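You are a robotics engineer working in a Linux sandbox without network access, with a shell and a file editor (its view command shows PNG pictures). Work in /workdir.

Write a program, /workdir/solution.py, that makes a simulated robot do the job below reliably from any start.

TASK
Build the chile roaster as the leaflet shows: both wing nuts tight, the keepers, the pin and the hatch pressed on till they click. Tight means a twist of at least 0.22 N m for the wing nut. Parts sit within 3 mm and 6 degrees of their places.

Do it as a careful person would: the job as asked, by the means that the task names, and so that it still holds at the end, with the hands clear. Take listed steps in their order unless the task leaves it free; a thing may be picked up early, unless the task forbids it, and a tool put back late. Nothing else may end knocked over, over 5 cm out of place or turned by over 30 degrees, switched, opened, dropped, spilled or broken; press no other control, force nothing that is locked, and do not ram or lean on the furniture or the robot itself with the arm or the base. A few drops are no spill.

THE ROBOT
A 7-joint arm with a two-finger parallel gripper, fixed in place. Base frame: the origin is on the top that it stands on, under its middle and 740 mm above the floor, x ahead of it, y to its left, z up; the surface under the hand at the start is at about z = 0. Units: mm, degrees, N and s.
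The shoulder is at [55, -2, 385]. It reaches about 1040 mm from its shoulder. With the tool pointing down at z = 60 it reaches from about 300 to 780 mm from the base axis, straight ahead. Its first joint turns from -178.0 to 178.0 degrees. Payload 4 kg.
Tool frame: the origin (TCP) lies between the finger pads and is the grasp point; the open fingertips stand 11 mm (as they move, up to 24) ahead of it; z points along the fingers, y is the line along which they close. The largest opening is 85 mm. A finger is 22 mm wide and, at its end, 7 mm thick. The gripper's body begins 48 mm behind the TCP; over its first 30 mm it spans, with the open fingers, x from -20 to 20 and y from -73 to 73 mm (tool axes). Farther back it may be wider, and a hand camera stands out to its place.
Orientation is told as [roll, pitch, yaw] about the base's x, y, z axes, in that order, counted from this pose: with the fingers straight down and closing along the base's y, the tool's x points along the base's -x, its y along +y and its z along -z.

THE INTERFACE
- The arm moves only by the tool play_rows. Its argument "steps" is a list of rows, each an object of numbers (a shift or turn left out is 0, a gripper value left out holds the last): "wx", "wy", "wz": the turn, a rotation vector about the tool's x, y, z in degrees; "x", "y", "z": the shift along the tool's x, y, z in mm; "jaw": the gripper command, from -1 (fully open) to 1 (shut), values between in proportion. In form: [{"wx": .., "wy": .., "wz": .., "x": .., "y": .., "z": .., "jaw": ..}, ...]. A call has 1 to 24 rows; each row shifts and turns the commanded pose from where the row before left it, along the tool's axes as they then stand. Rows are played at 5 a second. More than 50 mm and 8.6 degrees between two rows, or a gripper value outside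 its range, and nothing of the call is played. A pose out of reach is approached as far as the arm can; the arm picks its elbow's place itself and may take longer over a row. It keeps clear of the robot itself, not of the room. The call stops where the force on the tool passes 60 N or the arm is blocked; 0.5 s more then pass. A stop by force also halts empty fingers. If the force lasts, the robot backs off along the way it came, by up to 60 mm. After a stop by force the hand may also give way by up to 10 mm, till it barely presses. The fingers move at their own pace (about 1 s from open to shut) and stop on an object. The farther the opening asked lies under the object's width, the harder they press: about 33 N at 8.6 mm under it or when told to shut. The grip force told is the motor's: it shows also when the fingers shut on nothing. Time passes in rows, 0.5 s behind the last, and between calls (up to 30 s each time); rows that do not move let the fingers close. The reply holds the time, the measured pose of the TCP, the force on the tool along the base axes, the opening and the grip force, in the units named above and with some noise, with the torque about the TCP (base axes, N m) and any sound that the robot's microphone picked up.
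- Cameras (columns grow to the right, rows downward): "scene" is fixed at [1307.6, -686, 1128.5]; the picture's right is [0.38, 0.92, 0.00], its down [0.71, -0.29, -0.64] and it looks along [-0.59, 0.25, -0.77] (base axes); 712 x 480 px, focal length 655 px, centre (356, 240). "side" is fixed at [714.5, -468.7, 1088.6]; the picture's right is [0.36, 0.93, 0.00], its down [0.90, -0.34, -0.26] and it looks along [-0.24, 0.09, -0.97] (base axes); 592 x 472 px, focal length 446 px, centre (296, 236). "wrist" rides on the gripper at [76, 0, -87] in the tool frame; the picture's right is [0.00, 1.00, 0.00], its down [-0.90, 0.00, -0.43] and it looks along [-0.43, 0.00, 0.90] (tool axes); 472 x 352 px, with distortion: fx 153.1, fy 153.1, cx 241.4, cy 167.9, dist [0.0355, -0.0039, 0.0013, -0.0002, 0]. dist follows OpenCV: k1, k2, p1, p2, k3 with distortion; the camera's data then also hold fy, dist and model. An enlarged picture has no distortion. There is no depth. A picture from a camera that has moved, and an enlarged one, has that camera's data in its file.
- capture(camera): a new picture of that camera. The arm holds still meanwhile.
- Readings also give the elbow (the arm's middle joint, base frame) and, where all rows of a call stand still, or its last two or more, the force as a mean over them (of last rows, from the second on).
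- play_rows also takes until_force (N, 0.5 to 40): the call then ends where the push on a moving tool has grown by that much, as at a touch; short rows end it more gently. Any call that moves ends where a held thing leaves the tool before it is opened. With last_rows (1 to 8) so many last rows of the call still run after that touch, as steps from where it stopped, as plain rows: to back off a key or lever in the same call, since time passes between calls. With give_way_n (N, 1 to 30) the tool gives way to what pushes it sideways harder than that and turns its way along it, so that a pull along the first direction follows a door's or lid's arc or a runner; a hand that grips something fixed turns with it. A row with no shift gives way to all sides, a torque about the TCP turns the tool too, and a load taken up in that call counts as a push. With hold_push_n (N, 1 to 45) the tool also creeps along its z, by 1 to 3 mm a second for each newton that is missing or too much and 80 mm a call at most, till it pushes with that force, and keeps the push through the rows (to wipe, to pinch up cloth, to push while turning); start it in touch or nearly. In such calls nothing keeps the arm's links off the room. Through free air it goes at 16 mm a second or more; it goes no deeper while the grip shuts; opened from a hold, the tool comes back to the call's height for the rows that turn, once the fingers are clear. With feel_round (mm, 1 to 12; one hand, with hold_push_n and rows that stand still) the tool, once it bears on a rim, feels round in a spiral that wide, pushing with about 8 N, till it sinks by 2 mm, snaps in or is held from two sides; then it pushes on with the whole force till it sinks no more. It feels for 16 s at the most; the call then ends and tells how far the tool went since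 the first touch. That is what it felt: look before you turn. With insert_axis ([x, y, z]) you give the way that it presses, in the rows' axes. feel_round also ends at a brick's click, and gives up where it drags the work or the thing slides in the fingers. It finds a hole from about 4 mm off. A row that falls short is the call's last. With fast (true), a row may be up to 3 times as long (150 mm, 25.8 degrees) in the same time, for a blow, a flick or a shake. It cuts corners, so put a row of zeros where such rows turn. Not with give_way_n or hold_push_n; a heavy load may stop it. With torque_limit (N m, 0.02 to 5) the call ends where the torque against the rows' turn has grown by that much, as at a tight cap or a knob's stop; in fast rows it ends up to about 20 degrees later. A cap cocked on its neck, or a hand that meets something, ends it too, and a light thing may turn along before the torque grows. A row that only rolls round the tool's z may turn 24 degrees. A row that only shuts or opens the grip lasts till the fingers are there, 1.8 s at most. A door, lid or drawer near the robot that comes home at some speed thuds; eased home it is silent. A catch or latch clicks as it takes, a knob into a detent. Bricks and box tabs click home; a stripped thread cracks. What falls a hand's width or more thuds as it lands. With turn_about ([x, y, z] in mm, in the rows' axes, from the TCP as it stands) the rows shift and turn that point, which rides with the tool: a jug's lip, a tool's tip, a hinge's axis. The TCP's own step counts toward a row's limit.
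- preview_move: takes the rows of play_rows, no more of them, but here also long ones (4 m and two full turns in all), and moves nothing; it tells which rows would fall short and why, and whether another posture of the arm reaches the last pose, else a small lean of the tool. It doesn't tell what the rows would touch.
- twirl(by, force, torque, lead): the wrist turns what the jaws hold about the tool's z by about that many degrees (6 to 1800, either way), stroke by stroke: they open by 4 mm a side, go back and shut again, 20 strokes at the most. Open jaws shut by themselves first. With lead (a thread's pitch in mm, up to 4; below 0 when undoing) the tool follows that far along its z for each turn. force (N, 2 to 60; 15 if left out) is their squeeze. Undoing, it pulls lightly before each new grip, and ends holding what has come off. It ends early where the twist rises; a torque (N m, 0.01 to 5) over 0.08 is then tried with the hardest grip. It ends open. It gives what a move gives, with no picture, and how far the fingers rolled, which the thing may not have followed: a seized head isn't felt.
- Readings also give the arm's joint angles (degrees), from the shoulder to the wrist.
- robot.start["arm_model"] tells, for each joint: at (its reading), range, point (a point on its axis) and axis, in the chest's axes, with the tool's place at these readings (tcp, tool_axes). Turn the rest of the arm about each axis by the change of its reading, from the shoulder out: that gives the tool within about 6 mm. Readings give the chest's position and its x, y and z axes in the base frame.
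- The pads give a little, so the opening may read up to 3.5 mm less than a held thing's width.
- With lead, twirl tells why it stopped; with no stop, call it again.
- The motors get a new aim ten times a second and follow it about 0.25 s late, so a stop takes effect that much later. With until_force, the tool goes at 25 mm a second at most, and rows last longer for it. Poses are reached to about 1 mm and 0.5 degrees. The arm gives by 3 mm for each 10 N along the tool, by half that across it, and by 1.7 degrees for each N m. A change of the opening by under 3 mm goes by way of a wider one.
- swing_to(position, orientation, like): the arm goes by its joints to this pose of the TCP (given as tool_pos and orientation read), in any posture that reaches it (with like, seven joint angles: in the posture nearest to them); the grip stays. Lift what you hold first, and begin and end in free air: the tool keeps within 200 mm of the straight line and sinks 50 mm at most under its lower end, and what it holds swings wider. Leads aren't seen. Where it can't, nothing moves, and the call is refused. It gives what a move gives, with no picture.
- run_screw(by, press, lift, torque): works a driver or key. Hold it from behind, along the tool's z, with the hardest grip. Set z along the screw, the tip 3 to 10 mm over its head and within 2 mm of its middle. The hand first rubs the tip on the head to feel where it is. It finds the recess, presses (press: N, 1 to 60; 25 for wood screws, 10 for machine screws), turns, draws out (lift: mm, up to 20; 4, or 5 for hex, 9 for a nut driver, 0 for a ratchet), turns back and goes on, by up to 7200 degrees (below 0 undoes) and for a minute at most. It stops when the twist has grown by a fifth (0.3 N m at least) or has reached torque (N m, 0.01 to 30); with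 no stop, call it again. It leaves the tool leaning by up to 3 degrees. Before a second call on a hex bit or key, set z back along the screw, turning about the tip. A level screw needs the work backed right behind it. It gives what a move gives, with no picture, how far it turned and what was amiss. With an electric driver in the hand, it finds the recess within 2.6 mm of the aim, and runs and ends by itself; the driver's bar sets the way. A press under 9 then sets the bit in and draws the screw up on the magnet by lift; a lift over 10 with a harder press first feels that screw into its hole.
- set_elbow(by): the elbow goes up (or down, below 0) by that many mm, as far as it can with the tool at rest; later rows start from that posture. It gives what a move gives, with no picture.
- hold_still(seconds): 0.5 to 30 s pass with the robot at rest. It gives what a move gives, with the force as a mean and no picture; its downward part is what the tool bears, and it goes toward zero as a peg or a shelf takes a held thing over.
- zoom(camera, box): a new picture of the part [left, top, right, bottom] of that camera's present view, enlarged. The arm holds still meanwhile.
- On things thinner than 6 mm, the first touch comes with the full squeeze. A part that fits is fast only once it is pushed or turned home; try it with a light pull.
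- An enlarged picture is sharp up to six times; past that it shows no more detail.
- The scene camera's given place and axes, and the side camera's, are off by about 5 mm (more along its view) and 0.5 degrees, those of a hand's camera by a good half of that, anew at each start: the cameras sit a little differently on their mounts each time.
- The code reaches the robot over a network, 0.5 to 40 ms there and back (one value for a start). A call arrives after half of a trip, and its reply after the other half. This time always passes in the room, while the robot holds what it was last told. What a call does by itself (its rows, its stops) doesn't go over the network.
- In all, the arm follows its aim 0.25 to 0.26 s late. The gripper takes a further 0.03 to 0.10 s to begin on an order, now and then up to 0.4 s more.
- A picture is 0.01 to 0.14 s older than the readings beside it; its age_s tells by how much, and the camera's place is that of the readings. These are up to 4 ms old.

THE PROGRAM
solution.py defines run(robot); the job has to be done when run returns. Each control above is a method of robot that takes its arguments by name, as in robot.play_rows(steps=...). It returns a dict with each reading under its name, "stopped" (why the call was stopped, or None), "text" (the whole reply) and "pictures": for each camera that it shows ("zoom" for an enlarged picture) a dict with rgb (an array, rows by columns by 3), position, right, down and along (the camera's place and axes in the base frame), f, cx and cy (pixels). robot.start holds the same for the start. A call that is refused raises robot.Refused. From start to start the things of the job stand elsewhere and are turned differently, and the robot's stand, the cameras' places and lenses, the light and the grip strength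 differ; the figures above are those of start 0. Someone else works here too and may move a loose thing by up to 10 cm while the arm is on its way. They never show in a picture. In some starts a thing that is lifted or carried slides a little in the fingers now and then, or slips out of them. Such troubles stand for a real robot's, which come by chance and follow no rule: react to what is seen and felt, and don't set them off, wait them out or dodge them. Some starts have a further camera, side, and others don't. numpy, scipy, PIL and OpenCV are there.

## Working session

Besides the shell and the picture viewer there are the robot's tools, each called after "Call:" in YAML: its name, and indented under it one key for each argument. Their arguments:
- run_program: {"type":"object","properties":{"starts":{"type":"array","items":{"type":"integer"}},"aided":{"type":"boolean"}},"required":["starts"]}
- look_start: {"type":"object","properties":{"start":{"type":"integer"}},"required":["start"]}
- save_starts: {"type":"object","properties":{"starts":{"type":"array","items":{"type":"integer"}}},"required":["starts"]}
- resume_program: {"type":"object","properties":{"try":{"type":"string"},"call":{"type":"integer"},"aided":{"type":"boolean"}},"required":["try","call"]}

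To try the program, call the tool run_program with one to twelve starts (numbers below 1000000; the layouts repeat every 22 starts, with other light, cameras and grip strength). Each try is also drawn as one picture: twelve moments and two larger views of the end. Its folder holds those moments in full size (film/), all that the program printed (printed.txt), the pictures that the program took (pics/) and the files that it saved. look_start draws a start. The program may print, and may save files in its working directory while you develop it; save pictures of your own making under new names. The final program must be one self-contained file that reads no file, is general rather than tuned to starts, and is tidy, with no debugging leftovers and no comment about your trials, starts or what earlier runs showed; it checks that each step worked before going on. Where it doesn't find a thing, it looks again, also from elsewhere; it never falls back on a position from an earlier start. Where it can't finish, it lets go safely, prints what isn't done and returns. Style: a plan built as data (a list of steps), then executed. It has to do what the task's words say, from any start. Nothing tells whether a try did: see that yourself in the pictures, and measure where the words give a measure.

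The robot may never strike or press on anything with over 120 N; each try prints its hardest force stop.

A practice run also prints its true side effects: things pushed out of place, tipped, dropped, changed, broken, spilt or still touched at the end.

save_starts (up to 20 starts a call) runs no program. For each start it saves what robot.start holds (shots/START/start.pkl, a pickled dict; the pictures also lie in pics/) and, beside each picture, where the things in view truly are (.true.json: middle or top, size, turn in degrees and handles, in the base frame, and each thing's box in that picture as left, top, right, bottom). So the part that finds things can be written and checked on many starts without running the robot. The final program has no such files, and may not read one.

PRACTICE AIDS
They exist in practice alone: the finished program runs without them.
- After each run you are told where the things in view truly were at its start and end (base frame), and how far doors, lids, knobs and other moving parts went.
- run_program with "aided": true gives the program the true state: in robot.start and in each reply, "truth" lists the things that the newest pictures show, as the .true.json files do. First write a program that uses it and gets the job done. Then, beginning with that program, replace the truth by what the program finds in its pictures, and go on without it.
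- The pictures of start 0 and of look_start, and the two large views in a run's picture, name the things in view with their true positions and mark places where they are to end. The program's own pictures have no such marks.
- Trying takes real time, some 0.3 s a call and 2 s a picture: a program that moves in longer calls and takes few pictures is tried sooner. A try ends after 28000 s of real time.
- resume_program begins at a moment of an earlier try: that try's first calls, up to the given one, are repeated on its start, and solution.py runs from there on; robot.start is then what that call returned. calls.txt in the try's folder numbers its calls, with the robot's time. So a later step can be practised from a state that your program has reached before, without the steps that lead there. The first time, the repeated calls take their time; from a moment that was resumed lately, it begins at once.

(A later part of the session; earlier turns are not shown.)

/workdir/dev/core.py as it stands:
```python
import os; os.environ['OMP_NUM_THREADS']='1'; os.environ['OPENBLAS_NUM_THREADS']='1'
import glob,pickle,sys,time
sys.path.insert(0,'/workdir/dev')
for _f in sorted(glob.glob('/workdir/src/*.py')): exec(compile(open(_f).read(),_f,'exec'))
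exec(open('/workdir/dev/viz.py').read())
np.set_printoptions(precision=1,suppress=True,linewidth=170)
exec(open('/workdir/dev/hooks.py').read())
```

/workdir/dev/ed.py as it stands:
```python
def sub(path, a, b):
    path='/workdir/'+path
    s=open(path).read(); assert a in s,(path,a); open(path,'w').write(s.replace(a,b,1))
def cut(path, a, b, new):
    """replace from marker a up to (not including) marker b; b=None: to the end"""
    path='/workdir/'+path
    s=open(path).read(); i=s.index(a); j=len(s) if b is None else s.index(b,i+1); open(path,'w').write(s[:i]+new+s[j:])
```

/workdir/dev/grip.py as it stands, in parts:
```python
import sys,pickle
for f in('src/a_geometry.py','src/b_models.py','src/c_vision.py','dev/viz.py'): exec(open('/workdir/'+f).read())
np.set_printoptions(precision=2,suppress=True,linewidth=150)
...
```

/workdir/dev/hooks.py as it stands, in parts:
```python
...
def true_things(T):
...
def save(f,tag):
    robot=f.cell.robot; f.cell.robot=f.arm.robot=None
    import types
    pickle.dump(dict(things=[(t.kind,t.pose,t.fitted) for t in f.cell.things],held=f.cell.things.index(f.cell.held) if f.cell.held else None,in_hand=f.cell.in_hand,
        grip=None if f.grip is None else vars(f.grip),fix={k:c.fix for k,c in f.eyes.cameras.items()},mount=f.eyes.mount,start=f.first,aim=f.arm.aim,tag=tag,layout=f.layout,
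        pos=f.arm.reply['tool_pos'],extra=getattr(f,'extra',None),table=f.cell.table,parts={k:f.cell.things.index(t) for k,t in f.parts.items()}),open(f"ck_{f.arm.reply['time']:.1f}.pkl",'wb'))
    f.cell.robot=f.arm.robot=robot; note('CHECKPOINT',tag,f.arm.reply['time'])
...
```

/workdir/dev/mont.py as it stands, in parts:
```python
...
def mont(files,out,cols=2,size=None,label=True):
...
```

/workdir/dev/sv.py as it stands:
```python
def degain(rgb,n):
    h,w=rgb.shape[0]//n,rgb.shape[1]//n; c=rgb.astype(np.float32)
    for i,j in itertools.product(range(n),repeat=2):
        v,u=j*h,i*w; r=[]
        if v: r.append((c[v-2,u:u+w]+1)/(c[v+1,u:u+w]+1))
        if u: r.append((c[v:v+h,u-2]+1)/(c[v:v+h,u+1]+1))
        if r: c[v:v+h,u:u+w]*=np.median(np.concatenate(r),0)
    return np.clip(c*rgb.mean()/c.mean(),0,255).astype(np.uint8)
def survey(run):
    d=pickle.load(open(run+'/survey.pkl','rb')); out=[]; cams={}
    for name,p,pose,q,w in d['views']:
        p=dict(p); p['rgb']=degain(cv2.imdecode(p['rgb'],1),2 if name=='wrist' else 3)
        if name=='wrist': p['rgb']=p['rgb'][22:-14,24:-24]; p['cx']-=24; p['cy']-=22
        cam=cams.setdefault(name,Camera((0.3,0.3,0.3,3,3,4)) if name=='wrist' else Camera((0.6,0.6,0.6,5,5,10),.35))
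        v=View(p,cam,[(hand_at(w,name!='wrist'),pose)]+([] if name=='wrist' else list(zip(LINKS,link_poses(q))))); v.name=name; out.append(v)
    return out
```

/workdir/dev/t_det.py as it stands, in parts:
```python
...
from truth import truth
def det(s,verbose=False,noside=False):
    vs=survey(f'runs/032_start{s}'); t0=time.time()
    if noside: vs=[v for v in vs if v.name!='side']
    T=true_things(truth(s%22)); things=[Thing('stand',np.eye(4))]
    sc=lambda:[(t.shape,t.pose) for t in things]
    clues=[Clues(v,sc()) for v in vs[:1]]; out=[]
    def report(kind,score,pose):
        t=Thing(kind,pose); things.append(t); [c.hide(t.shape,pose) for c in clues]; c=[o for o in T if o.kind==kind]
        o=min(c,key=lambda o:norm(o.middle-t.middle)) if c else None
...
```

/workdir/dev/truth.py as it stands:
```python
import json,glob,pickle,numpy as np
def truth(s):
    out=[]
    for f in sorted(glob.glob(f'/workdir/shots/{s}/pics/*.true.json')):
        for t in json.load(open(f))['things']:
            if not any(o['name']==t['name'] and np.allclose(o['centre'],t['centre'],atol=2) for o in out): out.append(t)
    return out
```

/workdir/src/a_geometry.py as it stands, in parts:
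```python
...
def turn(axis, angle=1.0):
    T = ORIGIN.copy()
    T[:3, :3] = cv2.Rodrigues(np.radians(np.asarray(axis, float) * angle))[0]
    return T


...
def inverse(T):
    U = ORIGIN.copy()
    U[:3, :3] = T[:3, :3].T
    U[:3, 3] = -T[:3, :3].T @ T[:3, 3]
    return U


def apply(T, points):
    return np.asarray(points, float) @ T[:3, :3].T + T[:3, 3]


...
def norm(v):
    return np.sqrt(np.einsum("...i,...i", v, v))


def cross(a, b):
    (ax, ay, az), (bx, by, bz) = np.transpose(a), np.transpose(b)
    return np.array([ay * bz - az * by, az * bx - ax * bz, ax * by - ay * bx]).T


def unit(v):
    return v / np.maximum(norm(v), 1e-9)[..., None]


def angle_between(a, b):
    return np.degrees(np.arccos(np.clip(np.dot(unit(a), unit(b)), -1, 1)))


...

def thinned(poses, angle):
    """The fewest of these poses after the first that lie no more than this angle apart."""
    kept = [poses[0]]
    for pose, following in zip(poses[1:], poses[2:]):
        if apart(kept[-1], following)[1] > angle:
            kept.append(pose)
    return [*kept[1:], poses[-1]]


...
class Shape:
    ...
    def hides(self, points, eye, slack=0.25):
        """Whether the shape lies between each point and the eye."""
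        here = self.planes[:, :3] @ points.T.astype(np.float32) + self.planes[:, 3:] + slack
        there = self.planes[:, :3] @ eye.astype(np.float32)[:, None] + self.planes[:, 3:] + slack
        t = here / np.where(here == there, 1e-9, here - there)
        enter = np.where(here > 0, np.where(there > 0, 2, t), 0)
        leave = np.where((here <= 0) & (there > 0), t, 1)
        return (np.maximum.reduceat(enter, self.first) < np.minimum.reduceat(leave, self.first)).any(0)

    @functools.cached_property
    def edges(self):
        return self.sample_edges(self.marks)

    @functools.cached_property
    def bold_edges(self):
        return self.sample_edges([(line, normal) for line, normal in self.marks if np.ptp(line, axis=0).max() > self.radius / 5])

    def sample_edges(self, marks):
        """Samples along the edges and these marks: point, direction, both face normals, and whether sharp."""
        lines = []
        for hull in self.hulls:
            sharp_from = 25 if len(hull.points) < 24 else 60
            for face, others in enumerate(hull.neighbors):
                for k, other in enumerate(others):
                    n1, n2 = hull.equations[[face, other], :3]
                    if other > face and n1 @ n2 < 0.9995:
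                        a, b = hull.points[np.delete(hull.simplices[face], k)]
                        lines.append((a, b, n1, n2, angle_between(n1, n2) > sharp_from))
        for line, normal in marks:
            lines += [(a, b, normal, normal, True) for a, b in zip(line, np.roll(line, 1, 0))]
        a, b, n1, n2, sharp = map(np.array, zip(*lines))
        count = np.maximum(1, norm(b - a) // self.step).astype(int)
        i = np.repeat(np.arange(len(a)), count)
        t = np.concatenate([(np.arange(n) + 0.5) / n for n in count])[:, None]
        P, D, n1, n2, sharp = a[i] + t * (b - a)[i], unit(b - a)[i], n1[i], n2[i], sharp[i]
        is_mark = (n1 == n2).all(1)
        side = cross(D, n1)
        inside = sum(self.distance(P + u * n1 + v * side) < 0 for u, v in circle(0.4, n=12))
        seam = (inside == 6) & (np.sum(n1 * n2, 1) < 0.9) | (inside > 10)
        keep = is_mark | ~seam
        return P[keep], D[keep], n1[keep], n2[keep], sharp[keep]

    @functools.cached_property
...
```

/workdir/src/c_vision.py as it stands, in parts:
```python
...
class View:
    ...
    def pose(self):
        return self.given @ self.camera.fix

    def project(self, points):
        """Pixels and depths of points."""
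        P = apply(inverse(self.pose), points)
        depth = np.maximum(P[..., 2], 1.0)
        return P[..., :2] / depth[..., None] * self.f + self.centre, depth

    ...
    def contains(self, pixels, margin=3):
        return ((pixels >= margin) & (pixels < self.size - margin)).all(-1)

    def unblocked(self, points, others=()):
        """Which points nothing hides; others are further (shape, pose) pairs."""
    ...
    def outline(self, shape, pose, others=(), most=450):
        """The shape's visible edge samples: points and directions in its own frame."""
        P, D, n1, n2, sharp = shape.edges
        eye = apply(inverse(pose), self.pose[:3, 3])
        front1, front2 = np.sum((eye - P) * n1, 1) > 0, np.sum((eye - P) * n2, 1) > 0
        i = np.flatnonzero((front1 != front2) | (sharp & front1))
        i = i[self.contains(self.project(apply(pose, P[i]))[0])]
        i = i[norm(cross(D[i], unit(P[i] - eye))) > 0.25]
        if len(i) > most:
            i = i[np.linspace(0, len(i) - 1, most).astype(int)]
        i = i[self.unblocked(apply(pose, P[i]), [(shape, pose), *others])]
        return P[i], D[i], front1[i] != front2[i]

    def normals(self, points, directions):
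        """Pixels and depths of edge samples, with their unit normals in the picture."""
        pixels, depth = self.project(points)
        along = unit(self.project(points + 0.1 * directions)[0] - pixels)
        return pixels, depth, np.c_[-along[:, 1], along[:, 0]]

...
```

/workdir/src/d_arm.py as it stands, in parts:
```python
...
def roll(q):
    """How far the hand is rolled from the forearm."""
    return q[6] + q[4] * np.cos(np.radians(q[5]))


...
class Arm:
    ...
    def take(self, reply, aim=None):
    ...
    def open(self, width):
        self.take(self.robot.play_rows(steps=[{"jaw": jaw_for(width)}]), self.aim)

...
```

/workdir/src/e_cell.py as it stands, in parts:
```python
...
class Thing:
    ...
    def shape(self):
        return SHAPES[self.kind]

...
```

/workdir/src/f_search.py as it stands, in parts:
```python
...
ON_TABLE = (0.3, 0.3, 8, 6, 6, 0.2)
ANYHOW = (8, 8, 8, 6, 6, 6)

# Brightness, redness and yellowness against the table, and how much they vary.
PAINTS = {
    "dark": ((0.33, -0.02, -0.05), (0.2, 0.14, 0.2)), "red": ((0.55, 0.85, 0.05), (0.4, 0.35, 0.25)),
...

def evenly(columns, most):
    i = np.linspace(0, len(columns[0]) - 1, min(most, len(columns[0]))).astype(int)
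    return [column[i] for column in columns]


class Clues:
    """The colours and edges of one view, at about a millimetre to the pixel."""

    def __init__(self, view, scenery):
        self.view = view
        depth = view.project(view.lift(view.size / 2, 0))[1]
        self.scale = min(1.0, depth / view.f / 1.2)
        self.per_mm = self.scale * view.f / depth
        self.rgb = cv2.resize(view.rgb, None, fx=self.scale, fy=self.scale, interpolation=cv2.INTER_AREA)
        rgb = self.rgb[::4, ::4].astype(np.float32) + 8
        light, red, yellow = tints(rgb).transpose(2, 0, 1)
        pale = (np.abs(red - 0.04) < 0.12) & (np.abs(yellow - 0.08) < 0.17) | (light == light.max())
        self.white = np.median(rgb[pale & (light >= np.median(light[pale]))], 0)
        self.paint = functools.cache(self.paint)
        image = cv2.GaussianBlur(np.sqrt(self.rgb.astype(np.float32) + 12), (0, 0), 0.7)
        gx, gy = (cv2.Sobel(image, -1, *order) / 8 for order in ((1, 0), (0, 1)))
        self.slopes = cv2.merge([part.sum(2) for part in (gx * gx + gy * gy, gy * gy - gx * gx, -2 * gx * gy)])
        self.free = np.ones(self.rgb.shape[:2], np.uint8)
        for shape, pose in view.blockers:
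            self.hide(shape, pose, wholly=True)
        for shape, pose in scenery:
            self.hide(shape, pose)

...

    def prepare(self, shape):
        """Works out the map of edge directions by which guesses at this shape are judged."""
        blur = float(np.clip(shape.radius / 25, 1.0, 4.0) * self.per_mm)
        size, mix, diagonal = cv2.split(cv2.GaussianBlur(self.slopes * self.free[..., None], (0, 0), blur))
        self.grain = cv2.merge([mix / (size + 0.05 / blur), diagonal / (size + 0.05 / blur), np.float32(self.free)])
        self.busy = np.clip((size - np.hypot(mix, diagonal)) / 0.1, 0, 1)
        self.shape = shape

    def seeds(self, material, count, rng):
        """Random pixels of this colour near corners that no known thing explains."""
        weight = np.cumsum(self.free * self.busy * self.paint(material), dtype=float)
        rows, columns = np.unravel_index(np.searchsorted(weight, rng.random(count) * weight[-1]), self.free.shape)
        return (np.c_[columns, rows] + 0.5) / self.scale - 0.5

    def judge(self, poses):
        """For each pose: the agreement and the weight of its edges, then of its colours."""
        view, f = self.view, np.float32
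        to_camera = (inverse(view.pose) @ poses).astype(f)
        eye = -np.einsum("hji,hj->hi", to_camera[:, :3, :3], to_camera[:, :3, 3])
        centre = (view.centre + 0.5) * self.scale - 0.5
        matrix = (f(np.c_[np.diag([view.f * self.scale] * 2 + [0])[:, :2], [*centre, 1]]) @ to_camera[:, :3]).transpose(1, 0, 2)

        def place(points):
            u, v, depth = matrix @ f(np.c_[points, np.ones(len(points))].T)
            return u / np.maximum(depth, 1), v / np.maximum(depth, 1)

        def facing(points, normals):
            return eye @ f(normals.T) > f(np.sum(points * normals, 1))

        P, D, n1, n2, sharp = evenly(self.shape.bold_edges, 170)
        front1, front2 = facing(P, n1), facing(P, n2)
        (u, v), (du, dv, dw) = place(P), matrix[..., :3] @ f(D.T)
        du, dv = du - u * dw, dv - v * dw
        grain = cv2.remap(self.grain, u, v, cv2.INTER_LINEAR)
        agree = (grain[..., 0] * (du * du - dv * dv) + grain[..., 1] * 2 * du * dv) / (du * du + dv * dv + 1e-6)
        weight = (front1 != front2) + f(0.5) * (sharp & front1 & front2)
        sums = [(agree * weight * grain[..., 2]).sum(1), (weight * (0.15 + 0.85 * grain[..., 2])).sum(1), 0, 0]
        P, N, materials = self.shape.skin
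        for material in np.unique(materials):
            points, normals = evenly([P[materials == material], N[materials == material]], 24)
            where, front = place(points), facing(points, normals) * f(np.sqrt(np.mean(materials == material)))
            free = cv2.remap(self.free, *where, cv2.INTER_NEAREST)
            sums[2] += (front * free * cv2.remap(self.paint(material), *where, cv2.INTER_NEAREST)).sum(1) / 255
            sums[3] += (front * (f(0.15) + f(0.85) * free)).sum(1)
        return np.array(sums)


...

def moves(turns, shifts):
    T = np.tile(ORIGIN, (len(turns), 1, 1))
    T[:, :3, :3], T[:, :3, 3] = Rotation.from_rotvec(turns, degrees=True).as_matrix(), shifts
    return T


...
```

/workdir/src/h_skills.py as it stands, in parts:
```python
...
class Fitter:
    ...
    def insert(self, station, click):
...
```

```bash
cd /workdir; python - <<'E'
import sys; sys.path.insert(0,'dev')
from ed import *
cut('src/a_geometry.py','''    @functools.cached_property
    def edges(self):''','        lines = []','''    @functools.cached_property
    def edges(self):
        """Samples along all edges: point, direction, both face normals, whether sharp, and whether a fine detail."""
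''')
sub('src/a_geometry.py','angle_between(n1, n2) > sharp_from))','angle_between(n1, n2) > sharp_from, False))')
sub('src/a_geometry.py','''for line, normal in marks:
            lines += [(a, b, normal, normal, True) for a, b in zip(line, np.roll(line, 1, 0))]
        a, b, n1, n2, sharp = map''','''for line, normal in self.marks:
            fine = np.ptp(line, axis=0).max() < self.radius / 5
            lines += [(a, b, normal, normal, True, fine) for a, b in zip(line, np.roll(line, 1, 0))]
        a, b, n1, n2, sharp, fine = map''')
sub('src/a_geometry.py','return P[keep], D[keep], n1[keep], n2[keep], sharp[keep]\n','''return P[keep], D[keep], n1[keep], n2[keep], sharp[keep], fine[i][keep]

    def facing(self, eye):
        """The numbers of the edge samples that face the eye, and which of all samples are on a rim."""
        P, D, n1, n2, sharp, _ = self.edges
        front1, front2 = np.sum((eye - P) * n1, 1) > 0, np.sum((eye - P) * n2, 1) > 0
        i = np.flatnonzero((front1 != front2) | (sharp & front1))
        return i[norm(cross(D[i], unit(P[i] - eye))) > 0.25], front1 != front2
''')
sub('src/a_geometry.py','def thinned(','''def evenly(items, count):
    return items[np.linspace(0, len(items) - 1, count).astype(int)]


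def thinned(''')
cut('src/c_vision.py','        P, D, n1, n2, sharp = shape.edges','    def normals','''        P, D = shape.edges[:2]
        i, rim = shape.facing(apply(inverse(pose), self.pose[:3, 3]))
        i = i[self.contains(self.project(apply(pose, P[i]))[0])]
        i = evenly(i, min(most, len(i)))
        i = i[self.unblocked(apply(pose, P[i]), [(shape, pose), *others])]
        return P[i], D[i], rim[i]

''')
cut('src/f_search.py','def evenly(','class Clues','''@functools.cache
def sketches(shape):
    """What is seen of a shape from each bearing: points on edges and faces, the edges' directions, the faces' paints."""
    (P, D, *_, fine), (S, N, materials) = shape.edges, shape.skin
    names, paint, count = np.unique(materials, return_inverse=True, return_counts=True)
    points, directions, paints = [], [], []
    for bearing in BEARINGS:
        eye = shape.middle + 700 * bearing
        i, rim = shape.facing(eye)
        i = evenly(np.repeat(i, (1 + rim[i]) * ~fine[i]), 150)
        i = evenly(i[~shape.hides(P[i], eye)], EDGE_SAMPLES)
        share = np.cumsum(np.maximum(0, N @ bearing) / np.sqrt(count[paint]))
        j = np.searchsorted(share, np.linspace(0.005, 0.995, 80) * share[-1])
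        j = evenly(j[~shape.hides(S[j], eye)], 16)
        points.append(np.vstack([P[i], S[j]]).T), directions.append(D[i].T), paints.append(paint[j])
    return np.float32(points), np.float32(directions), np.array(paints), names


''')
sub('src/f_search.py','ANYHOW = (8, 8, 8, 6, 6, 6)\n','''ANYHOW = (8, 8, 8, 6, 6, 6)
EDGE_SAMPLES = 48
BEARINGS = np.array([apply(turn(Z, 137.5 * i), (np.sqrt(1 - z * z), 0, z)) for i, z in enumerate(np.linspace(-0.99, 0.99, 120))])
''')
cut('src/f_search.py','    def prepare(self','    def seeds','''    def prepare(self, shape):
        """Works out the maps of edge directions and paints by which guesses at this shape are judged."""
        blur = float(np.clip(shape.radius / 25, 1.0, 4.0) * self.per_mm)
        size, mix, diagonal = cv2.split(cv2.GaussianBlur(self.slopes * self.free[..., None], (0, 0), blur))
        self.grain = (mix - 1j * diagonal) * self.free / (size + 0.05 / blur)
        self.busy = np.clip((size - np.hypot(mix, diagonal)) / 0.1, 0, 1)
        self.shape, self.paints = shape, np.array([self.paint(name) * self.free for name in sketches(shape)[3]])

''')
cut('src/f_search.py','    def judge(self','def moves(','''    def judge(self, poses):
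        """For each pose: how its edges agree and how much they count, then the same for its colours."""
        view, (points, directions, paints, _) = self.view, sketches(self.shape)
        to_camera = inverse(view.pose) @ poses
        eye = -np.einsum("hji,hj->hi", to_camera[:, :3, :3], to_camera[:, :3, 3])
        k = ((eye - self.shape.middle) @ BEARINGS.T).argmax(1)
        (cx, cy), f = (view.centre + 0.5) * self.scale, view.f * self.scale
        lens = np.float32([[f, 0, cx], [0, f, cy], [0, 0, 1]] @ to_camera[:, :3])
        u, v, depth = (lens[..., :3] @ points[k] + lens[..., 3:]).transpose(1, 0, 2)
        u, v = u / np.maximum(depth, 1), v / np.maximum(depth, 1)
        rows, columns = self.free.shape
        at = np.clip(v, 0, rows - 1).astype(np.int32) * columns + np.clip(u, 0, columns - 1).astype(np.int32)
        du, dv, dw = (lens[..., :3] @ directions[k]).transpose(1, 0, 2)
        n, free = EDGE_SAMPLES, self.free.take(at)
        du, dv, grain = du - u[:, :n] * dw, dv - v[:, :n] * dw, self.grain.take(at[:, :n])
        edges = (grain.real * (du * du - dv * dv) - grain.imag * 2 * du * dv) / (du * du + dv * dv + 1e-6)
        colours = self.paints.take(at[:, n:] + paints[k] * rows * columns)
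        return np.array([edges.mean(1), 0.1 + 0.9 * free[:, :n].mean(1), colours.mean(1) / 255, 0.1 + 0.9 * free[:, n:].mean(1)])


def likeness(clues, poses):
    """How much the views look as if the shape stood at each pose."""
    sums = np.hstack([sum(clue.judge(part) for clue in clues) for part in np.array_split(poses, len(poses) // 1000 + 1)])
    return np.maximum(0, sums[0] / sums[1]) * sums[2] / sums[3]


''')
sub('src/f_search.py','self.free = np.ones(self.rgb.shape[:2], np.uint8)','self.free = np.pad(np.ones(np.subtract(self.rgb.shape[:2], 2), np.uint8), 1)')
E
python -m cProfile -s tottime dev/t_det.py 26 -v > /tmp/o.txt;  grep -v "^    [hulbk]" /tmp/o.txt | head -62
```

```text
base 0.5526221024952057 [480.6 292.3  14. ] [494.  308.   24.2] 22.25241 1.7s
leaflet 0.5168748454377067 [378.1 -61.5 121.2] [399.7 -31.3 131.2] 38.880394 2.9s
    drum False 0.79 1429.0 0.44 [297.6 148.   45.7] [ 0.  -0.9 -0.5]
    drum False 0.78 1451.0 0.43 [297.7 148.3  45.7] [-0.   0.9 -0.5]
    drum False 0.77 1432.0 0.43 [297.7 148.3  45.7] [-0.  -0.9  0.5]
    drum False 0.73 1468.0 0.41 [333.  145.1  45.7] [-0.  -0.9 -0.5]
    drum False 0.83 1533.0 0.4 [297.7 147.8  45.7] [-0. -0.  1.]
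drum 0.586062474205245 [297.6 148.   45.7] [298.  148.   45.6] 2.2055874 9.8s
holder 0.5426242241094898 [185.6 331.1  46. ] None -1 11.7s
upright 0.6891486005902658 [232.1 431.4  56. ] [232. 431.  56.] 0.5895939 14.6s
upright 0.6740141377853711 [635.  147.2  56. ] [635. 147.  56.] 0.25123787 16.7s
    spreader False 0.71 858.0 0.6 [880.1 211.1   8. ] [-0. -0.  1.]
    spreader True 0.72 859.0 0.6 [880.1 210.9   7.6] [ 0. -0.  1.]
    spreader False 0.31 1128.0 0.48 [883.4 209.    8. ] [ 0. -0. -1.]
    spreader True 0.72 859.0 0.6 [880.1 211.    7.6] [ 0. -0.  1.]
spreader 0.6510439248261831 [880.1 211.1   8. ] [880. 211.   8.] 0.6914482 20.0s
hatch 0.773394823334295 [776.6 358.9  15. ] [777.  359.   15.1] 0.51203156 24.7s
    crank True 0.86 733.0 0.43 [164.3 373.3  16.4] [ 0.  -1.  -0.1]
    crank False 0.63 615.0 0.42 [162.4 371.8  10.2] [-0. -1.  0.]
    crank True 0.87 735.0 0.43 [164.3 373.4  16.9] [ 0.  -1.  -0.1]
    crank True 0.72 744.0 0.31 [160.3 375.2  23.1] [ 0.4 -0.9 -0.1]
    crank True 0.88 744.0 0.43 [164.3 373.5  17.1] [ 0.1 -1.  -0.1]
crank 0.573657943613121 [164.3 373.5  17.1] [165. 373.  16.] 49.790833 27.6s
keeper 0.7753742779519317 [760.  220.2   8.5] [760.  220.    8.5] 0.47433805 30.1s
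keeper 0.7212747194737852 [ 90.7 323.2   8.5] [ 91.  323.    8.5] 0.31829453 31.5s
    pin False 0.92 209.0 0.33 [108.8 438.2  18.6] [-0.  0.  1.]
pin 0.5472273265724842 [108.8 438.2  18.6] [109.  438.   18.6] 0.36868238 33.3s
    nut False 0.88 706.0 0.32 [545.7 109.2  11. ] [0. 0. 1.]
    nut False 0.29 686.0 0.26 [373.8 380.1  11. ] [-0.  0. -1.]
    nut False 0.27 386.0 0.27 [807.2 183.3  11. ] [-0. -0. -1.]
    nut True 0.87 707.0 0.3 [545.8 109.2  11. ] [-0. -0.  1.]
    nut False 0.84 846.0 0.23 [353.9 440.   11. ] [0. 0. 1.]
nut 0.5273965963274471 [545.7 109.2  11. ] [546. 109.  11.] 0.48951066 35.9s
    nut False 0.34 394.0 0.27 [805.7 185.3  11. ] [-0. -0. -1.]
    nut True 0.39 575.0 0.32 [205.  378.4  16.9] [-0.2 -0.2 -1. ]
    nut True 0.48 520.0 0.3 [527.1  32.2   7.9] [ 0.5 -0.8 -0.2]
    nut True 0.32 300.0 0.24 [807.5 189.   10.3] [-0.  -0.2 -1. ]
    nut True 0.33 507.0 0.27 [842.9 242.8  15.4] [ 0.5 -0.3  0.8]
nut 0.35448801459354967 [527.1  32.2   7.9] [546. 109.  11.] 68.18787 38.2s
26 base 0.55/22 leaf 0.52/39 drum 0.59/2 hold 0.54/-1 upri 0.69/1 upri 0.67/0 spre 0.65/1 hatc 0.77/1 cran 0.57/50 keep 0.78/0 keep 0.72/0 pin 0.55/0 nut 0.53/0 nut 0.35/68 38s
         3342571 function calls (3327038 primitive calls) in 43.244 seconds

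   Ordered by: internal time

   ncalls  tottime  percall  cumtime  percall filename:lineno(function)
     3275    8.265    0.003   13.648    0.004 f_search.py:100(judge)
    65390    3.096    0.000    3.096    0.000 {method 'reduce' of 'numpy.ufunc' objects}
    10687    2.673    0.000    2.673    0.000 {method 'take' of 'numpy.ndarray' objects}
       75    1.792    0.024    4.560    0.061 f_search.py:66(paint)
     5331    1.756    0.000    2.807    0.001 a_geometry.py:162(hides)
       62    1.652    0.027    7.643    0.123 f_search.py:86(prepare)
      968    1.589    0.002    1.589    0.002 {GaussianBlur}
      825    1.409    0.002    3.563    0.004 c_vision.py:74(steps)
    46032    1.096    0.000    1.096    0.000 {built-in method numpy._core._multiarray_umath.c_einsum}
    11036    1.032    0.000    1.032    0.000 {method 'reduceat' of 'numpy.ufunc' objects}
    39307    0.976    0.000    1.393    0.000 a_geometry.py:57(cross)
    53293    0.845    0.000    0.883    0.000 a_geometry.py:45(apply)
     5145    0.800    0.000    2.122    0.000 c_vision.py:127(residuals)
       49    0.781    0.016   11.992    0.245 c_vision.py:143(fit)
    16307    0.725    0.000    0.946    0.000 _index_tricks_impl.py:344(__getitem__)
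    51833    0.671    0.000    0.671    0.000 {method 'astype' of 'numpy.ndarray' objects}
     4125    0.573    0.000    0.573    0.000 {remap}
```

```bash
cd /workdir; python - <<'E'
import sys; sys.path.insert(0,'dev')
from ed import *
sub('src/f_search.py','''        edges = (grain.real * (du * du - dv * dv) - grain.imag * 2 * du * dv) / (du * du + dv * dv + 1e-6)
''','''        slant = np.array([du * du - dv * dv, 2 * du * dv]) / (du * du + dv * dv + 1e-6)
        slant -= 0.7 * slant.mean(2, keepdims=True)
        edges = grain.real * slant[0] + grain.imag * slant[1]
''')
sub('src/f_search.py','(mix - 1j * diagonal) * self.free / (size + 0.05 / blur)','(mix + 1j * diagonal) * self.free / (size + EPS / blur)')
sub('dev/t_det.py',"def det(","EPS=float(os.environ.get('EPS',.05))\ndef det(")
E
(EPS=.05 python dev/t_det.py 26 -v | grep -A20 "^keeper"; EPS=.15 python dev/t_det.py 22 23 24 25 )> /tmp/a.txt & (EPS=.15 python dev/t_det.py 26 -v | grep -A20 "^keeper";  EPS=.15 python dev/t_det.py 27 28 30 31 ) > /tmp/b.txt; wait; cat /tmp/a.txt /tmp/b.txt
```

```text
keeper 0.7089332222746059 [760.  220.2   8.5] [760.  220.    8.5] 0.47229052 27.4s
    keeper False 0.94 453.0 0.52 [ 90.7 323.2   8.5] [-0. -0.  1.]
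keeper 0.7019654418495582 [ 90.7 323.2   8.5] [ 91.  323.    8.5] 0.31482315 28.8s
    pin False 0.92 209.0 0.31 [108.8 438.2  18.6] [-0.  0.  1.]
    pin True 0.94 200.0 0.5 [108.9 438.2  19.1] [ 0. -0.  1.]
pin 0.6367334343832411 [108.9 438.2  19.1] [109.  438.   18.6] 0.9479076 30.5s
    nut False 0.88 706.0 0.29 [545.7 109.2  11. ] [0. 0. 1.]
    nut True 0.87 708.0 0.28 [545.8 109.2  11. ] [-0. -0.  1.]
    nut False 0.29 610.0 0.19 [415.9  31.2   7.3] [-0.3 -1.  -0. ]
    nut False 0.84 846.0 0.24 [353.9 440.   11. ] [0. 0. 1.]
    nut False 0.26 634.0 0.19 [429.1  32.6   7.3] [-0.3 -1.  -0. ]
nut 0.5024881226942833 [545.7 109.2  11. ] [546. 109.  11.] 0.48304045 32.7s
    nut False 0.84 846.0 0.24 [353.9 440.   11. ] [0. 0. 1.]
    nut False 0.26 655.0 0.2 [453.4  31.6   7.3] [-0.3 -1.  -0. ]
    nut False 0.51 543.0 0.15 [548.6  27.3   7.3] [-0.3 -1.  -0. ]
    nut False 0.39 604.0 0.21 [510.2  27.9   7.3] [-0.3 -1.  -0. ]
    nut True 0.44 532.0 0.21 [519.1  31.7  14.9] [-0.7 -0.7 -0.2]
nut 0.4472727179592383 [353.9 440.   11. ] [354. 440.  11.] 0.1985774 35.0s
26 base 0.52/22 leaf 0.51/39 drum 0.53/2 hold 0.54/-1 upri 0.61/0 upri 0.59/1 spre 0.61/1 hatc 0.73/1 cran 0.55/50 keep 0.71/0 keep 0.70/0 pin 0.64/1 nut 0.50/0 nut 0.45/0 35s
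22 base 0.68/12 leaf 0.62/-1 drum 0.49/2 hold 0.48/-1 upri 0.62/1 upri 0.54/1 spre 0.60/0 hatc 0.75/0 cran 0.66/1 keep 0.65/1 keep 0.63/2 pin 0.41/0 nut 0.24/95 nut 0.39/0 37s
23 base 0.68/17 leaf 0.58/23 drum 0.45/2 hold 0.55/1 upri 0.61/1 upri 0.51/2 spre 0.58/1 hatc 0.69/1 cran 0.59/1 keep 0.69/1 keep 0.69/1 pin 0.59/1 nut 0.41/1 nut 0.38/1 35s
24 base 0.62/21 leaf 0.57/38 drum 0.43/3 hold 0.49/-1 upri 0.60/1 upri 0.58/1 spre 0.57/0 hatc 0.75/0 cran 0.56/0 keep 0.68/1 keep 0.66/1 pin 0.39/1 nut 0.29/124 nut 0.27/189 38s
25 base 0.57/17 leaf 0.50/-1 drum 0.46/6 hold 0.48/1 upri 0.55/1 upri 0.49/1 spre 0.58/1 hatc 0.68/1 cran 0.64/1 keep 0.70/1 keep 0.67/1 pin 0.59/0 nut 0.47/1 nut 0.44/0 36s
keeper 0.6843288961394239 [760.  220.2   8.5] [760.  220.    8.5] 0.47467947 27.4s
    keeper False 0.94 453.0 0.49 [ 90.7 323.2   8.5] [-0. -0.  1.]
keeper 0.6824106616083285 [ 90.7 323.2   8.5] [ 91.  323.    8.5] 0.31045532 28.8s
    pin False 0.93 209.0 0.31 [108.7 438.2  18.6] [-0.  0.  1.]
    pin True 0.93 197.0 0.36 [108.9 438.2  19.2] [ 0. -0.  1.]
pin 0.5382520288059347 [108.9 438.2  19.2] [109.  438.   18.6] 0.9782745 30.4s
    nut False 0.87 706.0 0.27 [545.7 109.2  11. ] [0. 0. 1.]
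    nut True 0.86 708.0 0.26 [545.8 109.2  11. ] [-0. -0.  1.]
    nut True 0.23 648.0 0.18 [445.5  32.5   9.4] [-0.5 -0.9 -0. ]
    nut False 0.84 846.0 0.21 [353.9 440.   11. ] [0. 0. 1.]
    nut False 0.28 638.0 0.17 [441.3  31.9   7.3] [-0.3 -1.  -0. ]
nut 0.48232890153522345 [545.7 109.2  11. ] [546. 109.  11.] 0.4961561 32.5s
    nut False 0.4 603.0 0.19 [512.4  27.7   7.3] [-0.3 -1.  -0. ]
    nut False 0.84 846.0 0.21 [353.9 440.   11. ] [0. 0. 1.]
    nut False 0.38 653.0 0.17 [400.2  33.6   7.3] [-0.3 -1.  -0. ]
    nut True 0.37 592.0 0.2 [509.7  30.3  12.6] [-0.6 -0.8  0. ]
    nut False 0.35 639.0 0.17 [404.9  33.4   7.3] [-0.3 -1.  -0. ]
nut 0.4150647172517126 [353.9 440.   11. ] [354. 440.  11.] 0.19527936 34.7s
26 base 0.50/22 leaf 0.49/39 drum 0.51/2 hold 0.51/-1 upri 0.60/0 upri 0.58/1 spre 0.58/1 hatc 0.69/1 cran 0.54/50 keep 0.68/0 keep 0.68/0 pin 0.54/1 nut 0.48/0 nut 0.42/0 35s
27 base 0.68/20 leaf 0.63/20 drum 0.47/2 hold 0.48/1 upri 0.61/0 upri 0.53/1 spre 0.51/5 hatc 0.68/1 cran 0.62/1 keep 0.71/2 keep 0.67/1 pin 0.37/6 nut 0.43/1 nut 0.42/1 38s
28 base 0.69/17 leaf 0.73/12 drum 0.42/1 hold 0.45/-1 upri 0.57/1 upri 0.55/1 spre 0.62/1 hatc 0.59/1 cran 0.59/1 keep 0.61/2 keep 0.56/1 pin 0.53/0 nut 0.35/4 nut 0.30/3 36s
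30 base 0.68/11 leaf 0.60/14 drum 0.50/1 hold 0.48/-1 upri 0.56/1 upri 0.56/1 spre 0.54/1 hatc 0.76/1 cran 0.68/1 keep 0.73/1 keep 0.66/1 pin 0.53/1 nut 0.44/0 nut 0.30/214 32s
31 base 0.54/16 leaf 0.44/28 drum 0.55/1 hold 0.52/1 upri 0.62/0 upri 0.58/1 spre 0.64/1 hatc 0.77/1 cran 0.60/1 keep 0.69/1 keep 0.68/0 pin 0.58/1 nut 0.43/0 nut 0.37/1 37s
```

```bash
cd /workdir; cat > /tmp/v.py <<'E'
exec(open('/workdir/dev/t_det.py').read().split("if __name__")[0])
ims=[]
for s in (22,24,28,30):
    vs=survey(f'runs/032_start{s}'); T=true_things(truth(s%22))
    for t in T:
        if t.kind=='nut':
            row=[]
            for v in vs:
                p,d=v.project(t.middle); r=int(45*v.f/d)
                row.append(cv2.resize(cv2.getRectSubPix(v.rgb,(2*r,2*r),tuple(map(float,p))),(200,200)) if v.contains(p) and d>50 else np.zeros((200,200,3),np.uint8))
            ims+=row+[np.zeros((200,200,3),np.uint8)]*(5-len(row))
mont(ims,'/tmp/m.jpg',10,(200,200),False)
E
python /tmp/v.py
```

```text
(no output)
```

View /tmp/m.jpg

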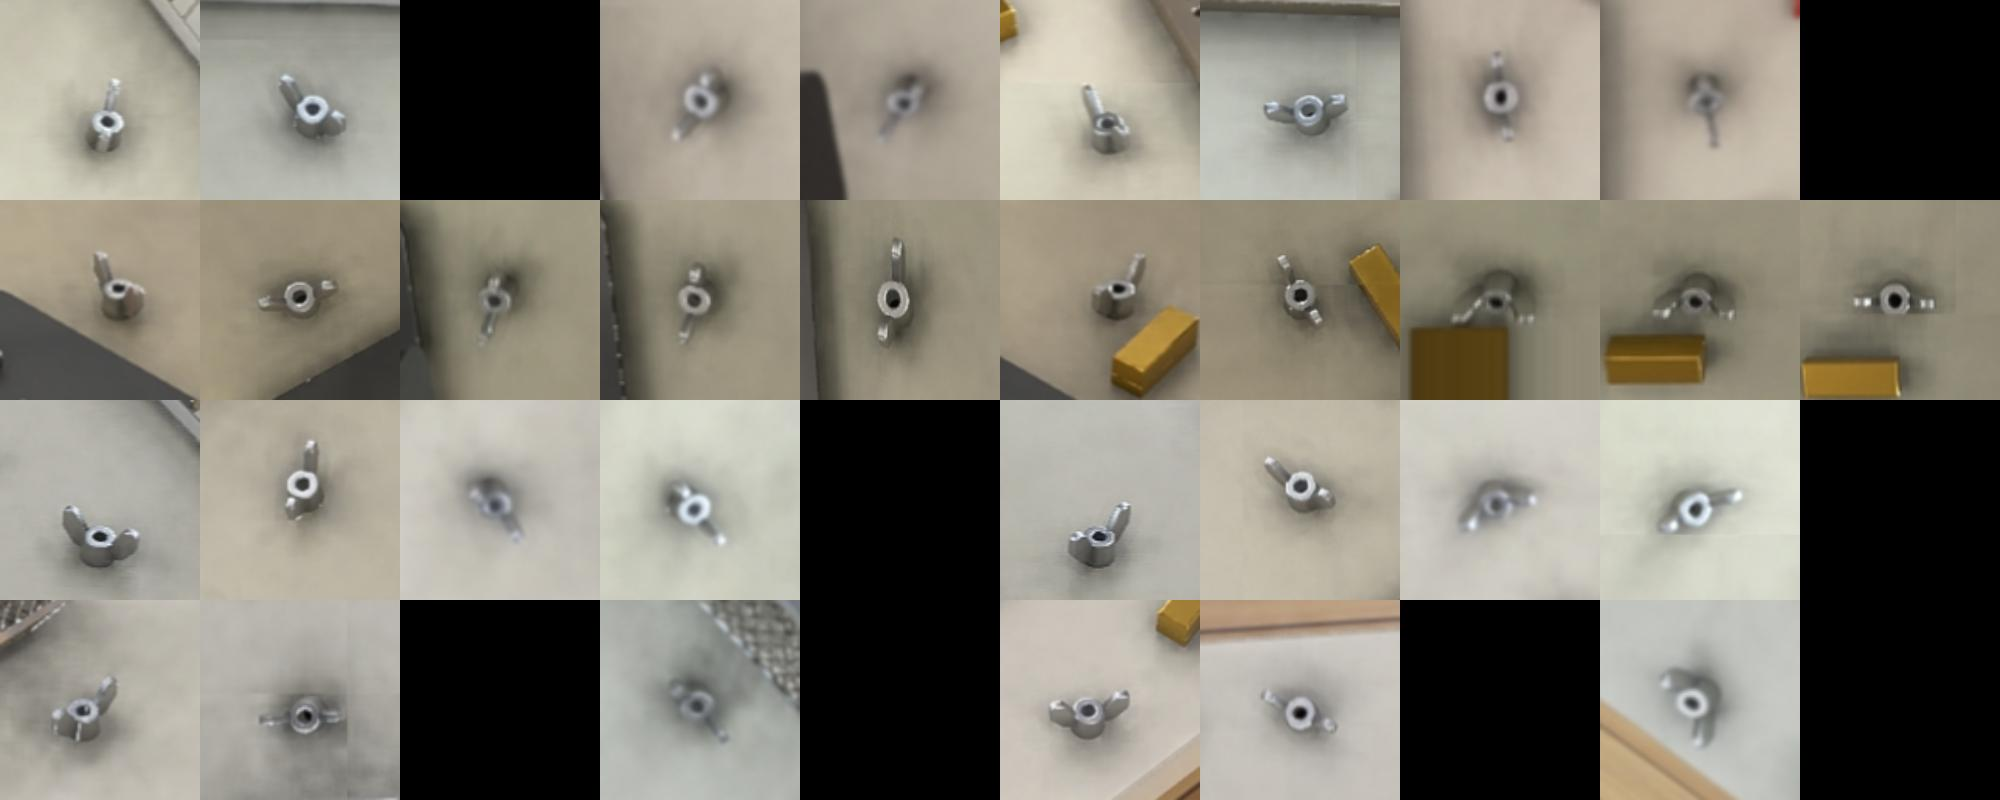

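```bash
cd /workdir; python - <<'E'
import sys; sys.path.insert(0,'dev')
from ed import *
cut('src/f_search.py','    def prepare(self','    def seeds','''    def prepare(self, shape):
        """Works out the maps by which guesses at this shape are judged: edge directions, compact blobs and paints."""
        blur, slopes = float(np.clip(shape.radius / 25, 1.0, 4.0) * self.per_mm), self.slopes * self.free[..., None]
        size, mix, diagonal = cv2.split(cv2.GaussianBlur(slopes, (0, 0), blur))
        self.grain = (mix + 1j * diagonal) * self.free / (size + 0.08 / blur)
        window = int(1.5 * shape.radius * self.per_mm) + 1
        size, mix, diagonal = cv2.split(cv2.blur(slopes, (window, window)))
        self.compact = np.clip((size - np.hypot(mix, diagonal)) / (size + 1 / window) / 0.3, 0, 1)
        self.shape, self.paints = shape, np.array([self.paint(name) * self.free for name in sketches(shape)[3]])

''')
sub('src/f_search.py','self.free * self.busy * self.paint(material)','self.free * self.compact ** 3 * self.paint(material)')
sub('src/f_search.py','near corners that','in blobs that')
sub('src/f_search.py','colours = self.paints.take(at[:, n:] + paints[k] * rows * columns)','colours = self.paints.take(at[:, n:] + paints[k] * rows * columns) * self.compact.take(at[:, n:])')
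E
(python dev/t_det.py 26 -v | grep -A20 "^keeper"; python dev/t_det.py 22 23 24 25 )> /tmp/a.txt & (python dev/t_det.py 24 -v | grep -A20 "^keeper";  python dev/t_det.py 27 28 30 31 ) > /tmp/b.txt; wait; cat /tmp/a.txt /tmp/b.txt
```

```text
keeper 0.686332540970394 [ 90.7 323.2   8.5] [ 91.  323.    8.5] 0.31272316 29.9s
    keeper False 0.99 380.0 0.4 [760.  220.2   8.5] [-0. -0.  1.]
keeper 0.630224312119631 [760.  220.2   8.5] [760.  220.    8.5] 0.47142267 31.4s
    pin False 0.92 208.0 0.31 [108.8 438.1  18.6] [-0. -0.  1.]
    pin True 0.94 198.0 0.38 [109.  438.2  19.2] [ 0. -0.  1.]
pin 0.554149045073691 [109.  438.2  19.2] [109.  438.   18.6] 0.8449426 33.2s
    nut False 0.88 706.0 0.28 [545.7 109.2  11. ] [0. 0. 1.]
    nut True 0.87 706.0 0.28 [545.8 109.2  11. ] [-0. -0.  1.]
    nut False 0.84 846.0 0.23 [353.9 440.   11. ] [0. 0. 1.]
    nut True 0.86 836.0 0.23 [353.9 439.9  10.5] [ 0. -0.  1.]
    nut False 0.31 649.0 0.12 [550.6 106.5   7.5] [ 0. -1. -0.]
nut 0.4995425788832969 [545.7 109.2  11. ] [546. 109.  11.] 0.4924556 36.0s
    nut False 0.84 846.0 0.23 [353.9 440.   11. ] [0. 0. 1.]
    nut True 0.86 836.0 0.23 [353.9 439.9  10.5] [0. 0. 1.]
    nut False 0.38 781.0 0.14 [355.8 444.3   7.3] [-0.3 -1.  -0. ]
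    nut True 0.86 849.0 0.23 [353.9 439.9  10.6] [-0. -0.  1.]
    nut True 0.46 815.0 0.19 [358.2 437.7  11. ] [-0.1 -1.   0.3]
nut 0.4352671042634648 [353.9 440.   11. ] [354. 440.  11.] 0.18944347 38.8s
26 base 0.51/22 leaf 0.51/39 drum 0.53/2 hold 0.53/-1 upri 0.61/0 upri 0.60/1 spre 0.60/1 hatc 0.72/1 cran 0.55/50 keep 0.69/0 keep 0.63/0 pin 0.55/1 nut 0.50/0 nut 0.44/0 39s
22 base 0.69/12 leaf 0.64/-1 drum 0.50/2 hold 0.50/-1 upri 0.63/1 upri 0.56/1 spre 0.63/0 hatc 0.77/0 cran 0.67/1 keep 0.66/1 keep 0.59/2 pin 0.41/0 nut 0.36/1 nut 0.25/17 38s
23 base 0.69/17 leaf 0.59/23 drum 0.46/2 hold 0.57/1 upri 0.62/1 upri 0.51/2 spre 0.61/1 hatc 0.71/1 cran 0.60/1 keep 0.68/1 keep 0.63/1 pin 0.59/1 nut 0.43/1 nut 0.39/1 29s
24 base 0.63/21 leaf 0.57/39 drum 0.44/3 hold 0.44/-1 upri 0.61/1 upri 0.59/1 spre 0.57/0 hatc 0.75/0 cran 0.57/0 keep 0.68/1 keep 0.66/1 pin 0.41/1 nut 0.28/168 nut 0.29/125 29s
25 base 0.58/17 leaf 0.51/-1 drum 0.46/6 hold 0.49/1 upri 0.56/1 upri 0.49/1 spre 0.61/1 hatc 0.67/1 cran 0.65/1 keep 0.69/1 keep 0.63/1 pin 0.59/0 nut 0.48/1 nut 0.45/0 26s
keeper 0.6788220559249053 [296.8 269.9   8.5] [296.  270.    8.5] 0.9733815 31.4s
    keeper False 0.97 692.0 0.45 [356.4 522.5   8.5] [-0.  0.  1.]
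keeper 0.6624156283759696 [356.4 522.5   8.5] [356.  522.    8.5] 0.75803137 33.2s
    pin False 0.7 229.0 0.19 [268.3 463.2   6.8] [-1. -0. -0.]
    pin True 0.72 266.0 0.15 [268.1 464.3   7.3] [-0.9  0.4  0. ]
    pin True 0.77 216.0 0.19 [268.6 461.5   6.2] [-1.  -0.1  0.1]
    pin False 0.88 418.0 0.19 [261.6 472.6  18.6] [ 0.  0. -1.]
    pin False 0.74 233.0 0.12 [264.9 462.4   6.8] [-1. -0.  0.]
pin 0.40703355844605865 [261.6 472.6  18.6] [261.  473.   18.6] 0.77596426 35.8s
    nut False 0.4 645.0 0.19 [610.8  88.2   7.3] [ 0.3 -1.  -0. ]
    nut True 0.44 587.0 0.2 [608.3  88.4  10.2] [ 0.5 -0.9  0.2]
    nut True 0.49 637.0 0.17 [604.3  86.4   5.3] [-0.3 -1.  -0.1]
    nut True 0.42 659.0 0.17 [610.5  88.8   7.6] [ 0.4 -0.9 -0. ]
    nut False 0.42 634.0 0.18 [612.3  84.4   7.5] [ 0. -1. -0.]
nut 0.2784119989006743 [608.3  88.4  10.2] [503. 289.  11.] 167.53268 38.6s
    nut True 0.43 795.0 0.22 [351.4 115.9  15.3] [-0.2 -0.8  0.5]
    nut False 0.29 809.0 0.18 [519.5  89.3   7.3] [ 0.3 -1.  -0. ]
    nut True 0.35 809.0 0.2 [353.8 111.2  11.9] [-0.1 -1.   0.2]
    nut True 0.4 807.0 0.21 [366.4 106.6  16.3] [ 0.5 -0.8 -0.4]
    nut False 0.34 818.0 0.18 [353.5 110.4   7.5] [-0. -1.  0.]
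nut 0.28630598771906035 [351.4 115.9  15.3] [332. 251.  11.] 125.37071 41.1s
24 base 0.63/21 leaf 0.57/39 drum 0.44/3 hold 0.44/-1 upri 0.61/1 upri 0.59/1 spre 0.57/0 hatc 0.75/0 cran 0.57/0 keep 0.68/1 keep 0.66/1 pin 0.41/1 nut 0.28/168 nut 0.29/125 41s
27 base 0.69/20 leaf 0.65/20 drum 0.48/2 hold 0.50/1 upri 0.62/0 upri 0.54/1 spre 0.51/5 hatc 0.69/1 cran 0.64/1 keep 0.70/2 keep 0.65/1 pin 0.38/6 nut 0.44/1 nut 0.44/3 38s
28 base 0.70/17 leaf 0.75/12 drum 0.43/1 hold 0.46/-1 upri 0.58/1 upri 0.56/1 spre 0.64/1 hatc 0.60/1 cran 0.61/1 keep 0.62/1 keep 0.56/1 pin 0.54/0 nut 0.35/1 nut 0.34/1 28s
30 base 0.69/11 leaf 0.62/14 drum 0.51/1 hold 0.50/-1 upri 0.57/1 upri 0.57/1 spre 0.56/1 hatc 0.78/1 cran 0.69/1 keep 0.70/1 keep 0.65/1 pin 0.54/1 nut 0.45/0 nut 0.35/1 24s
31 base 0.55/16 leaf 0.47/25 drum 0.55/1 hold 0.48/1 upri 0.52/0 upri 0.55/1 spre 0.64/1 hatc 0.77/1 cran 0.62/1 keep 0.68/0 keep 0.65/1 pin 0.60/1 nut 0.44/0 nut 0.39/1 27s
```

```bash
cd /workdir; python -c "
from PIL import Image
im=Image.open('/tmp/det24.jpg'); im.crop((0,0,2000,1400)).save('/tmp/m.jpg')"
```

```text
(no output)
```

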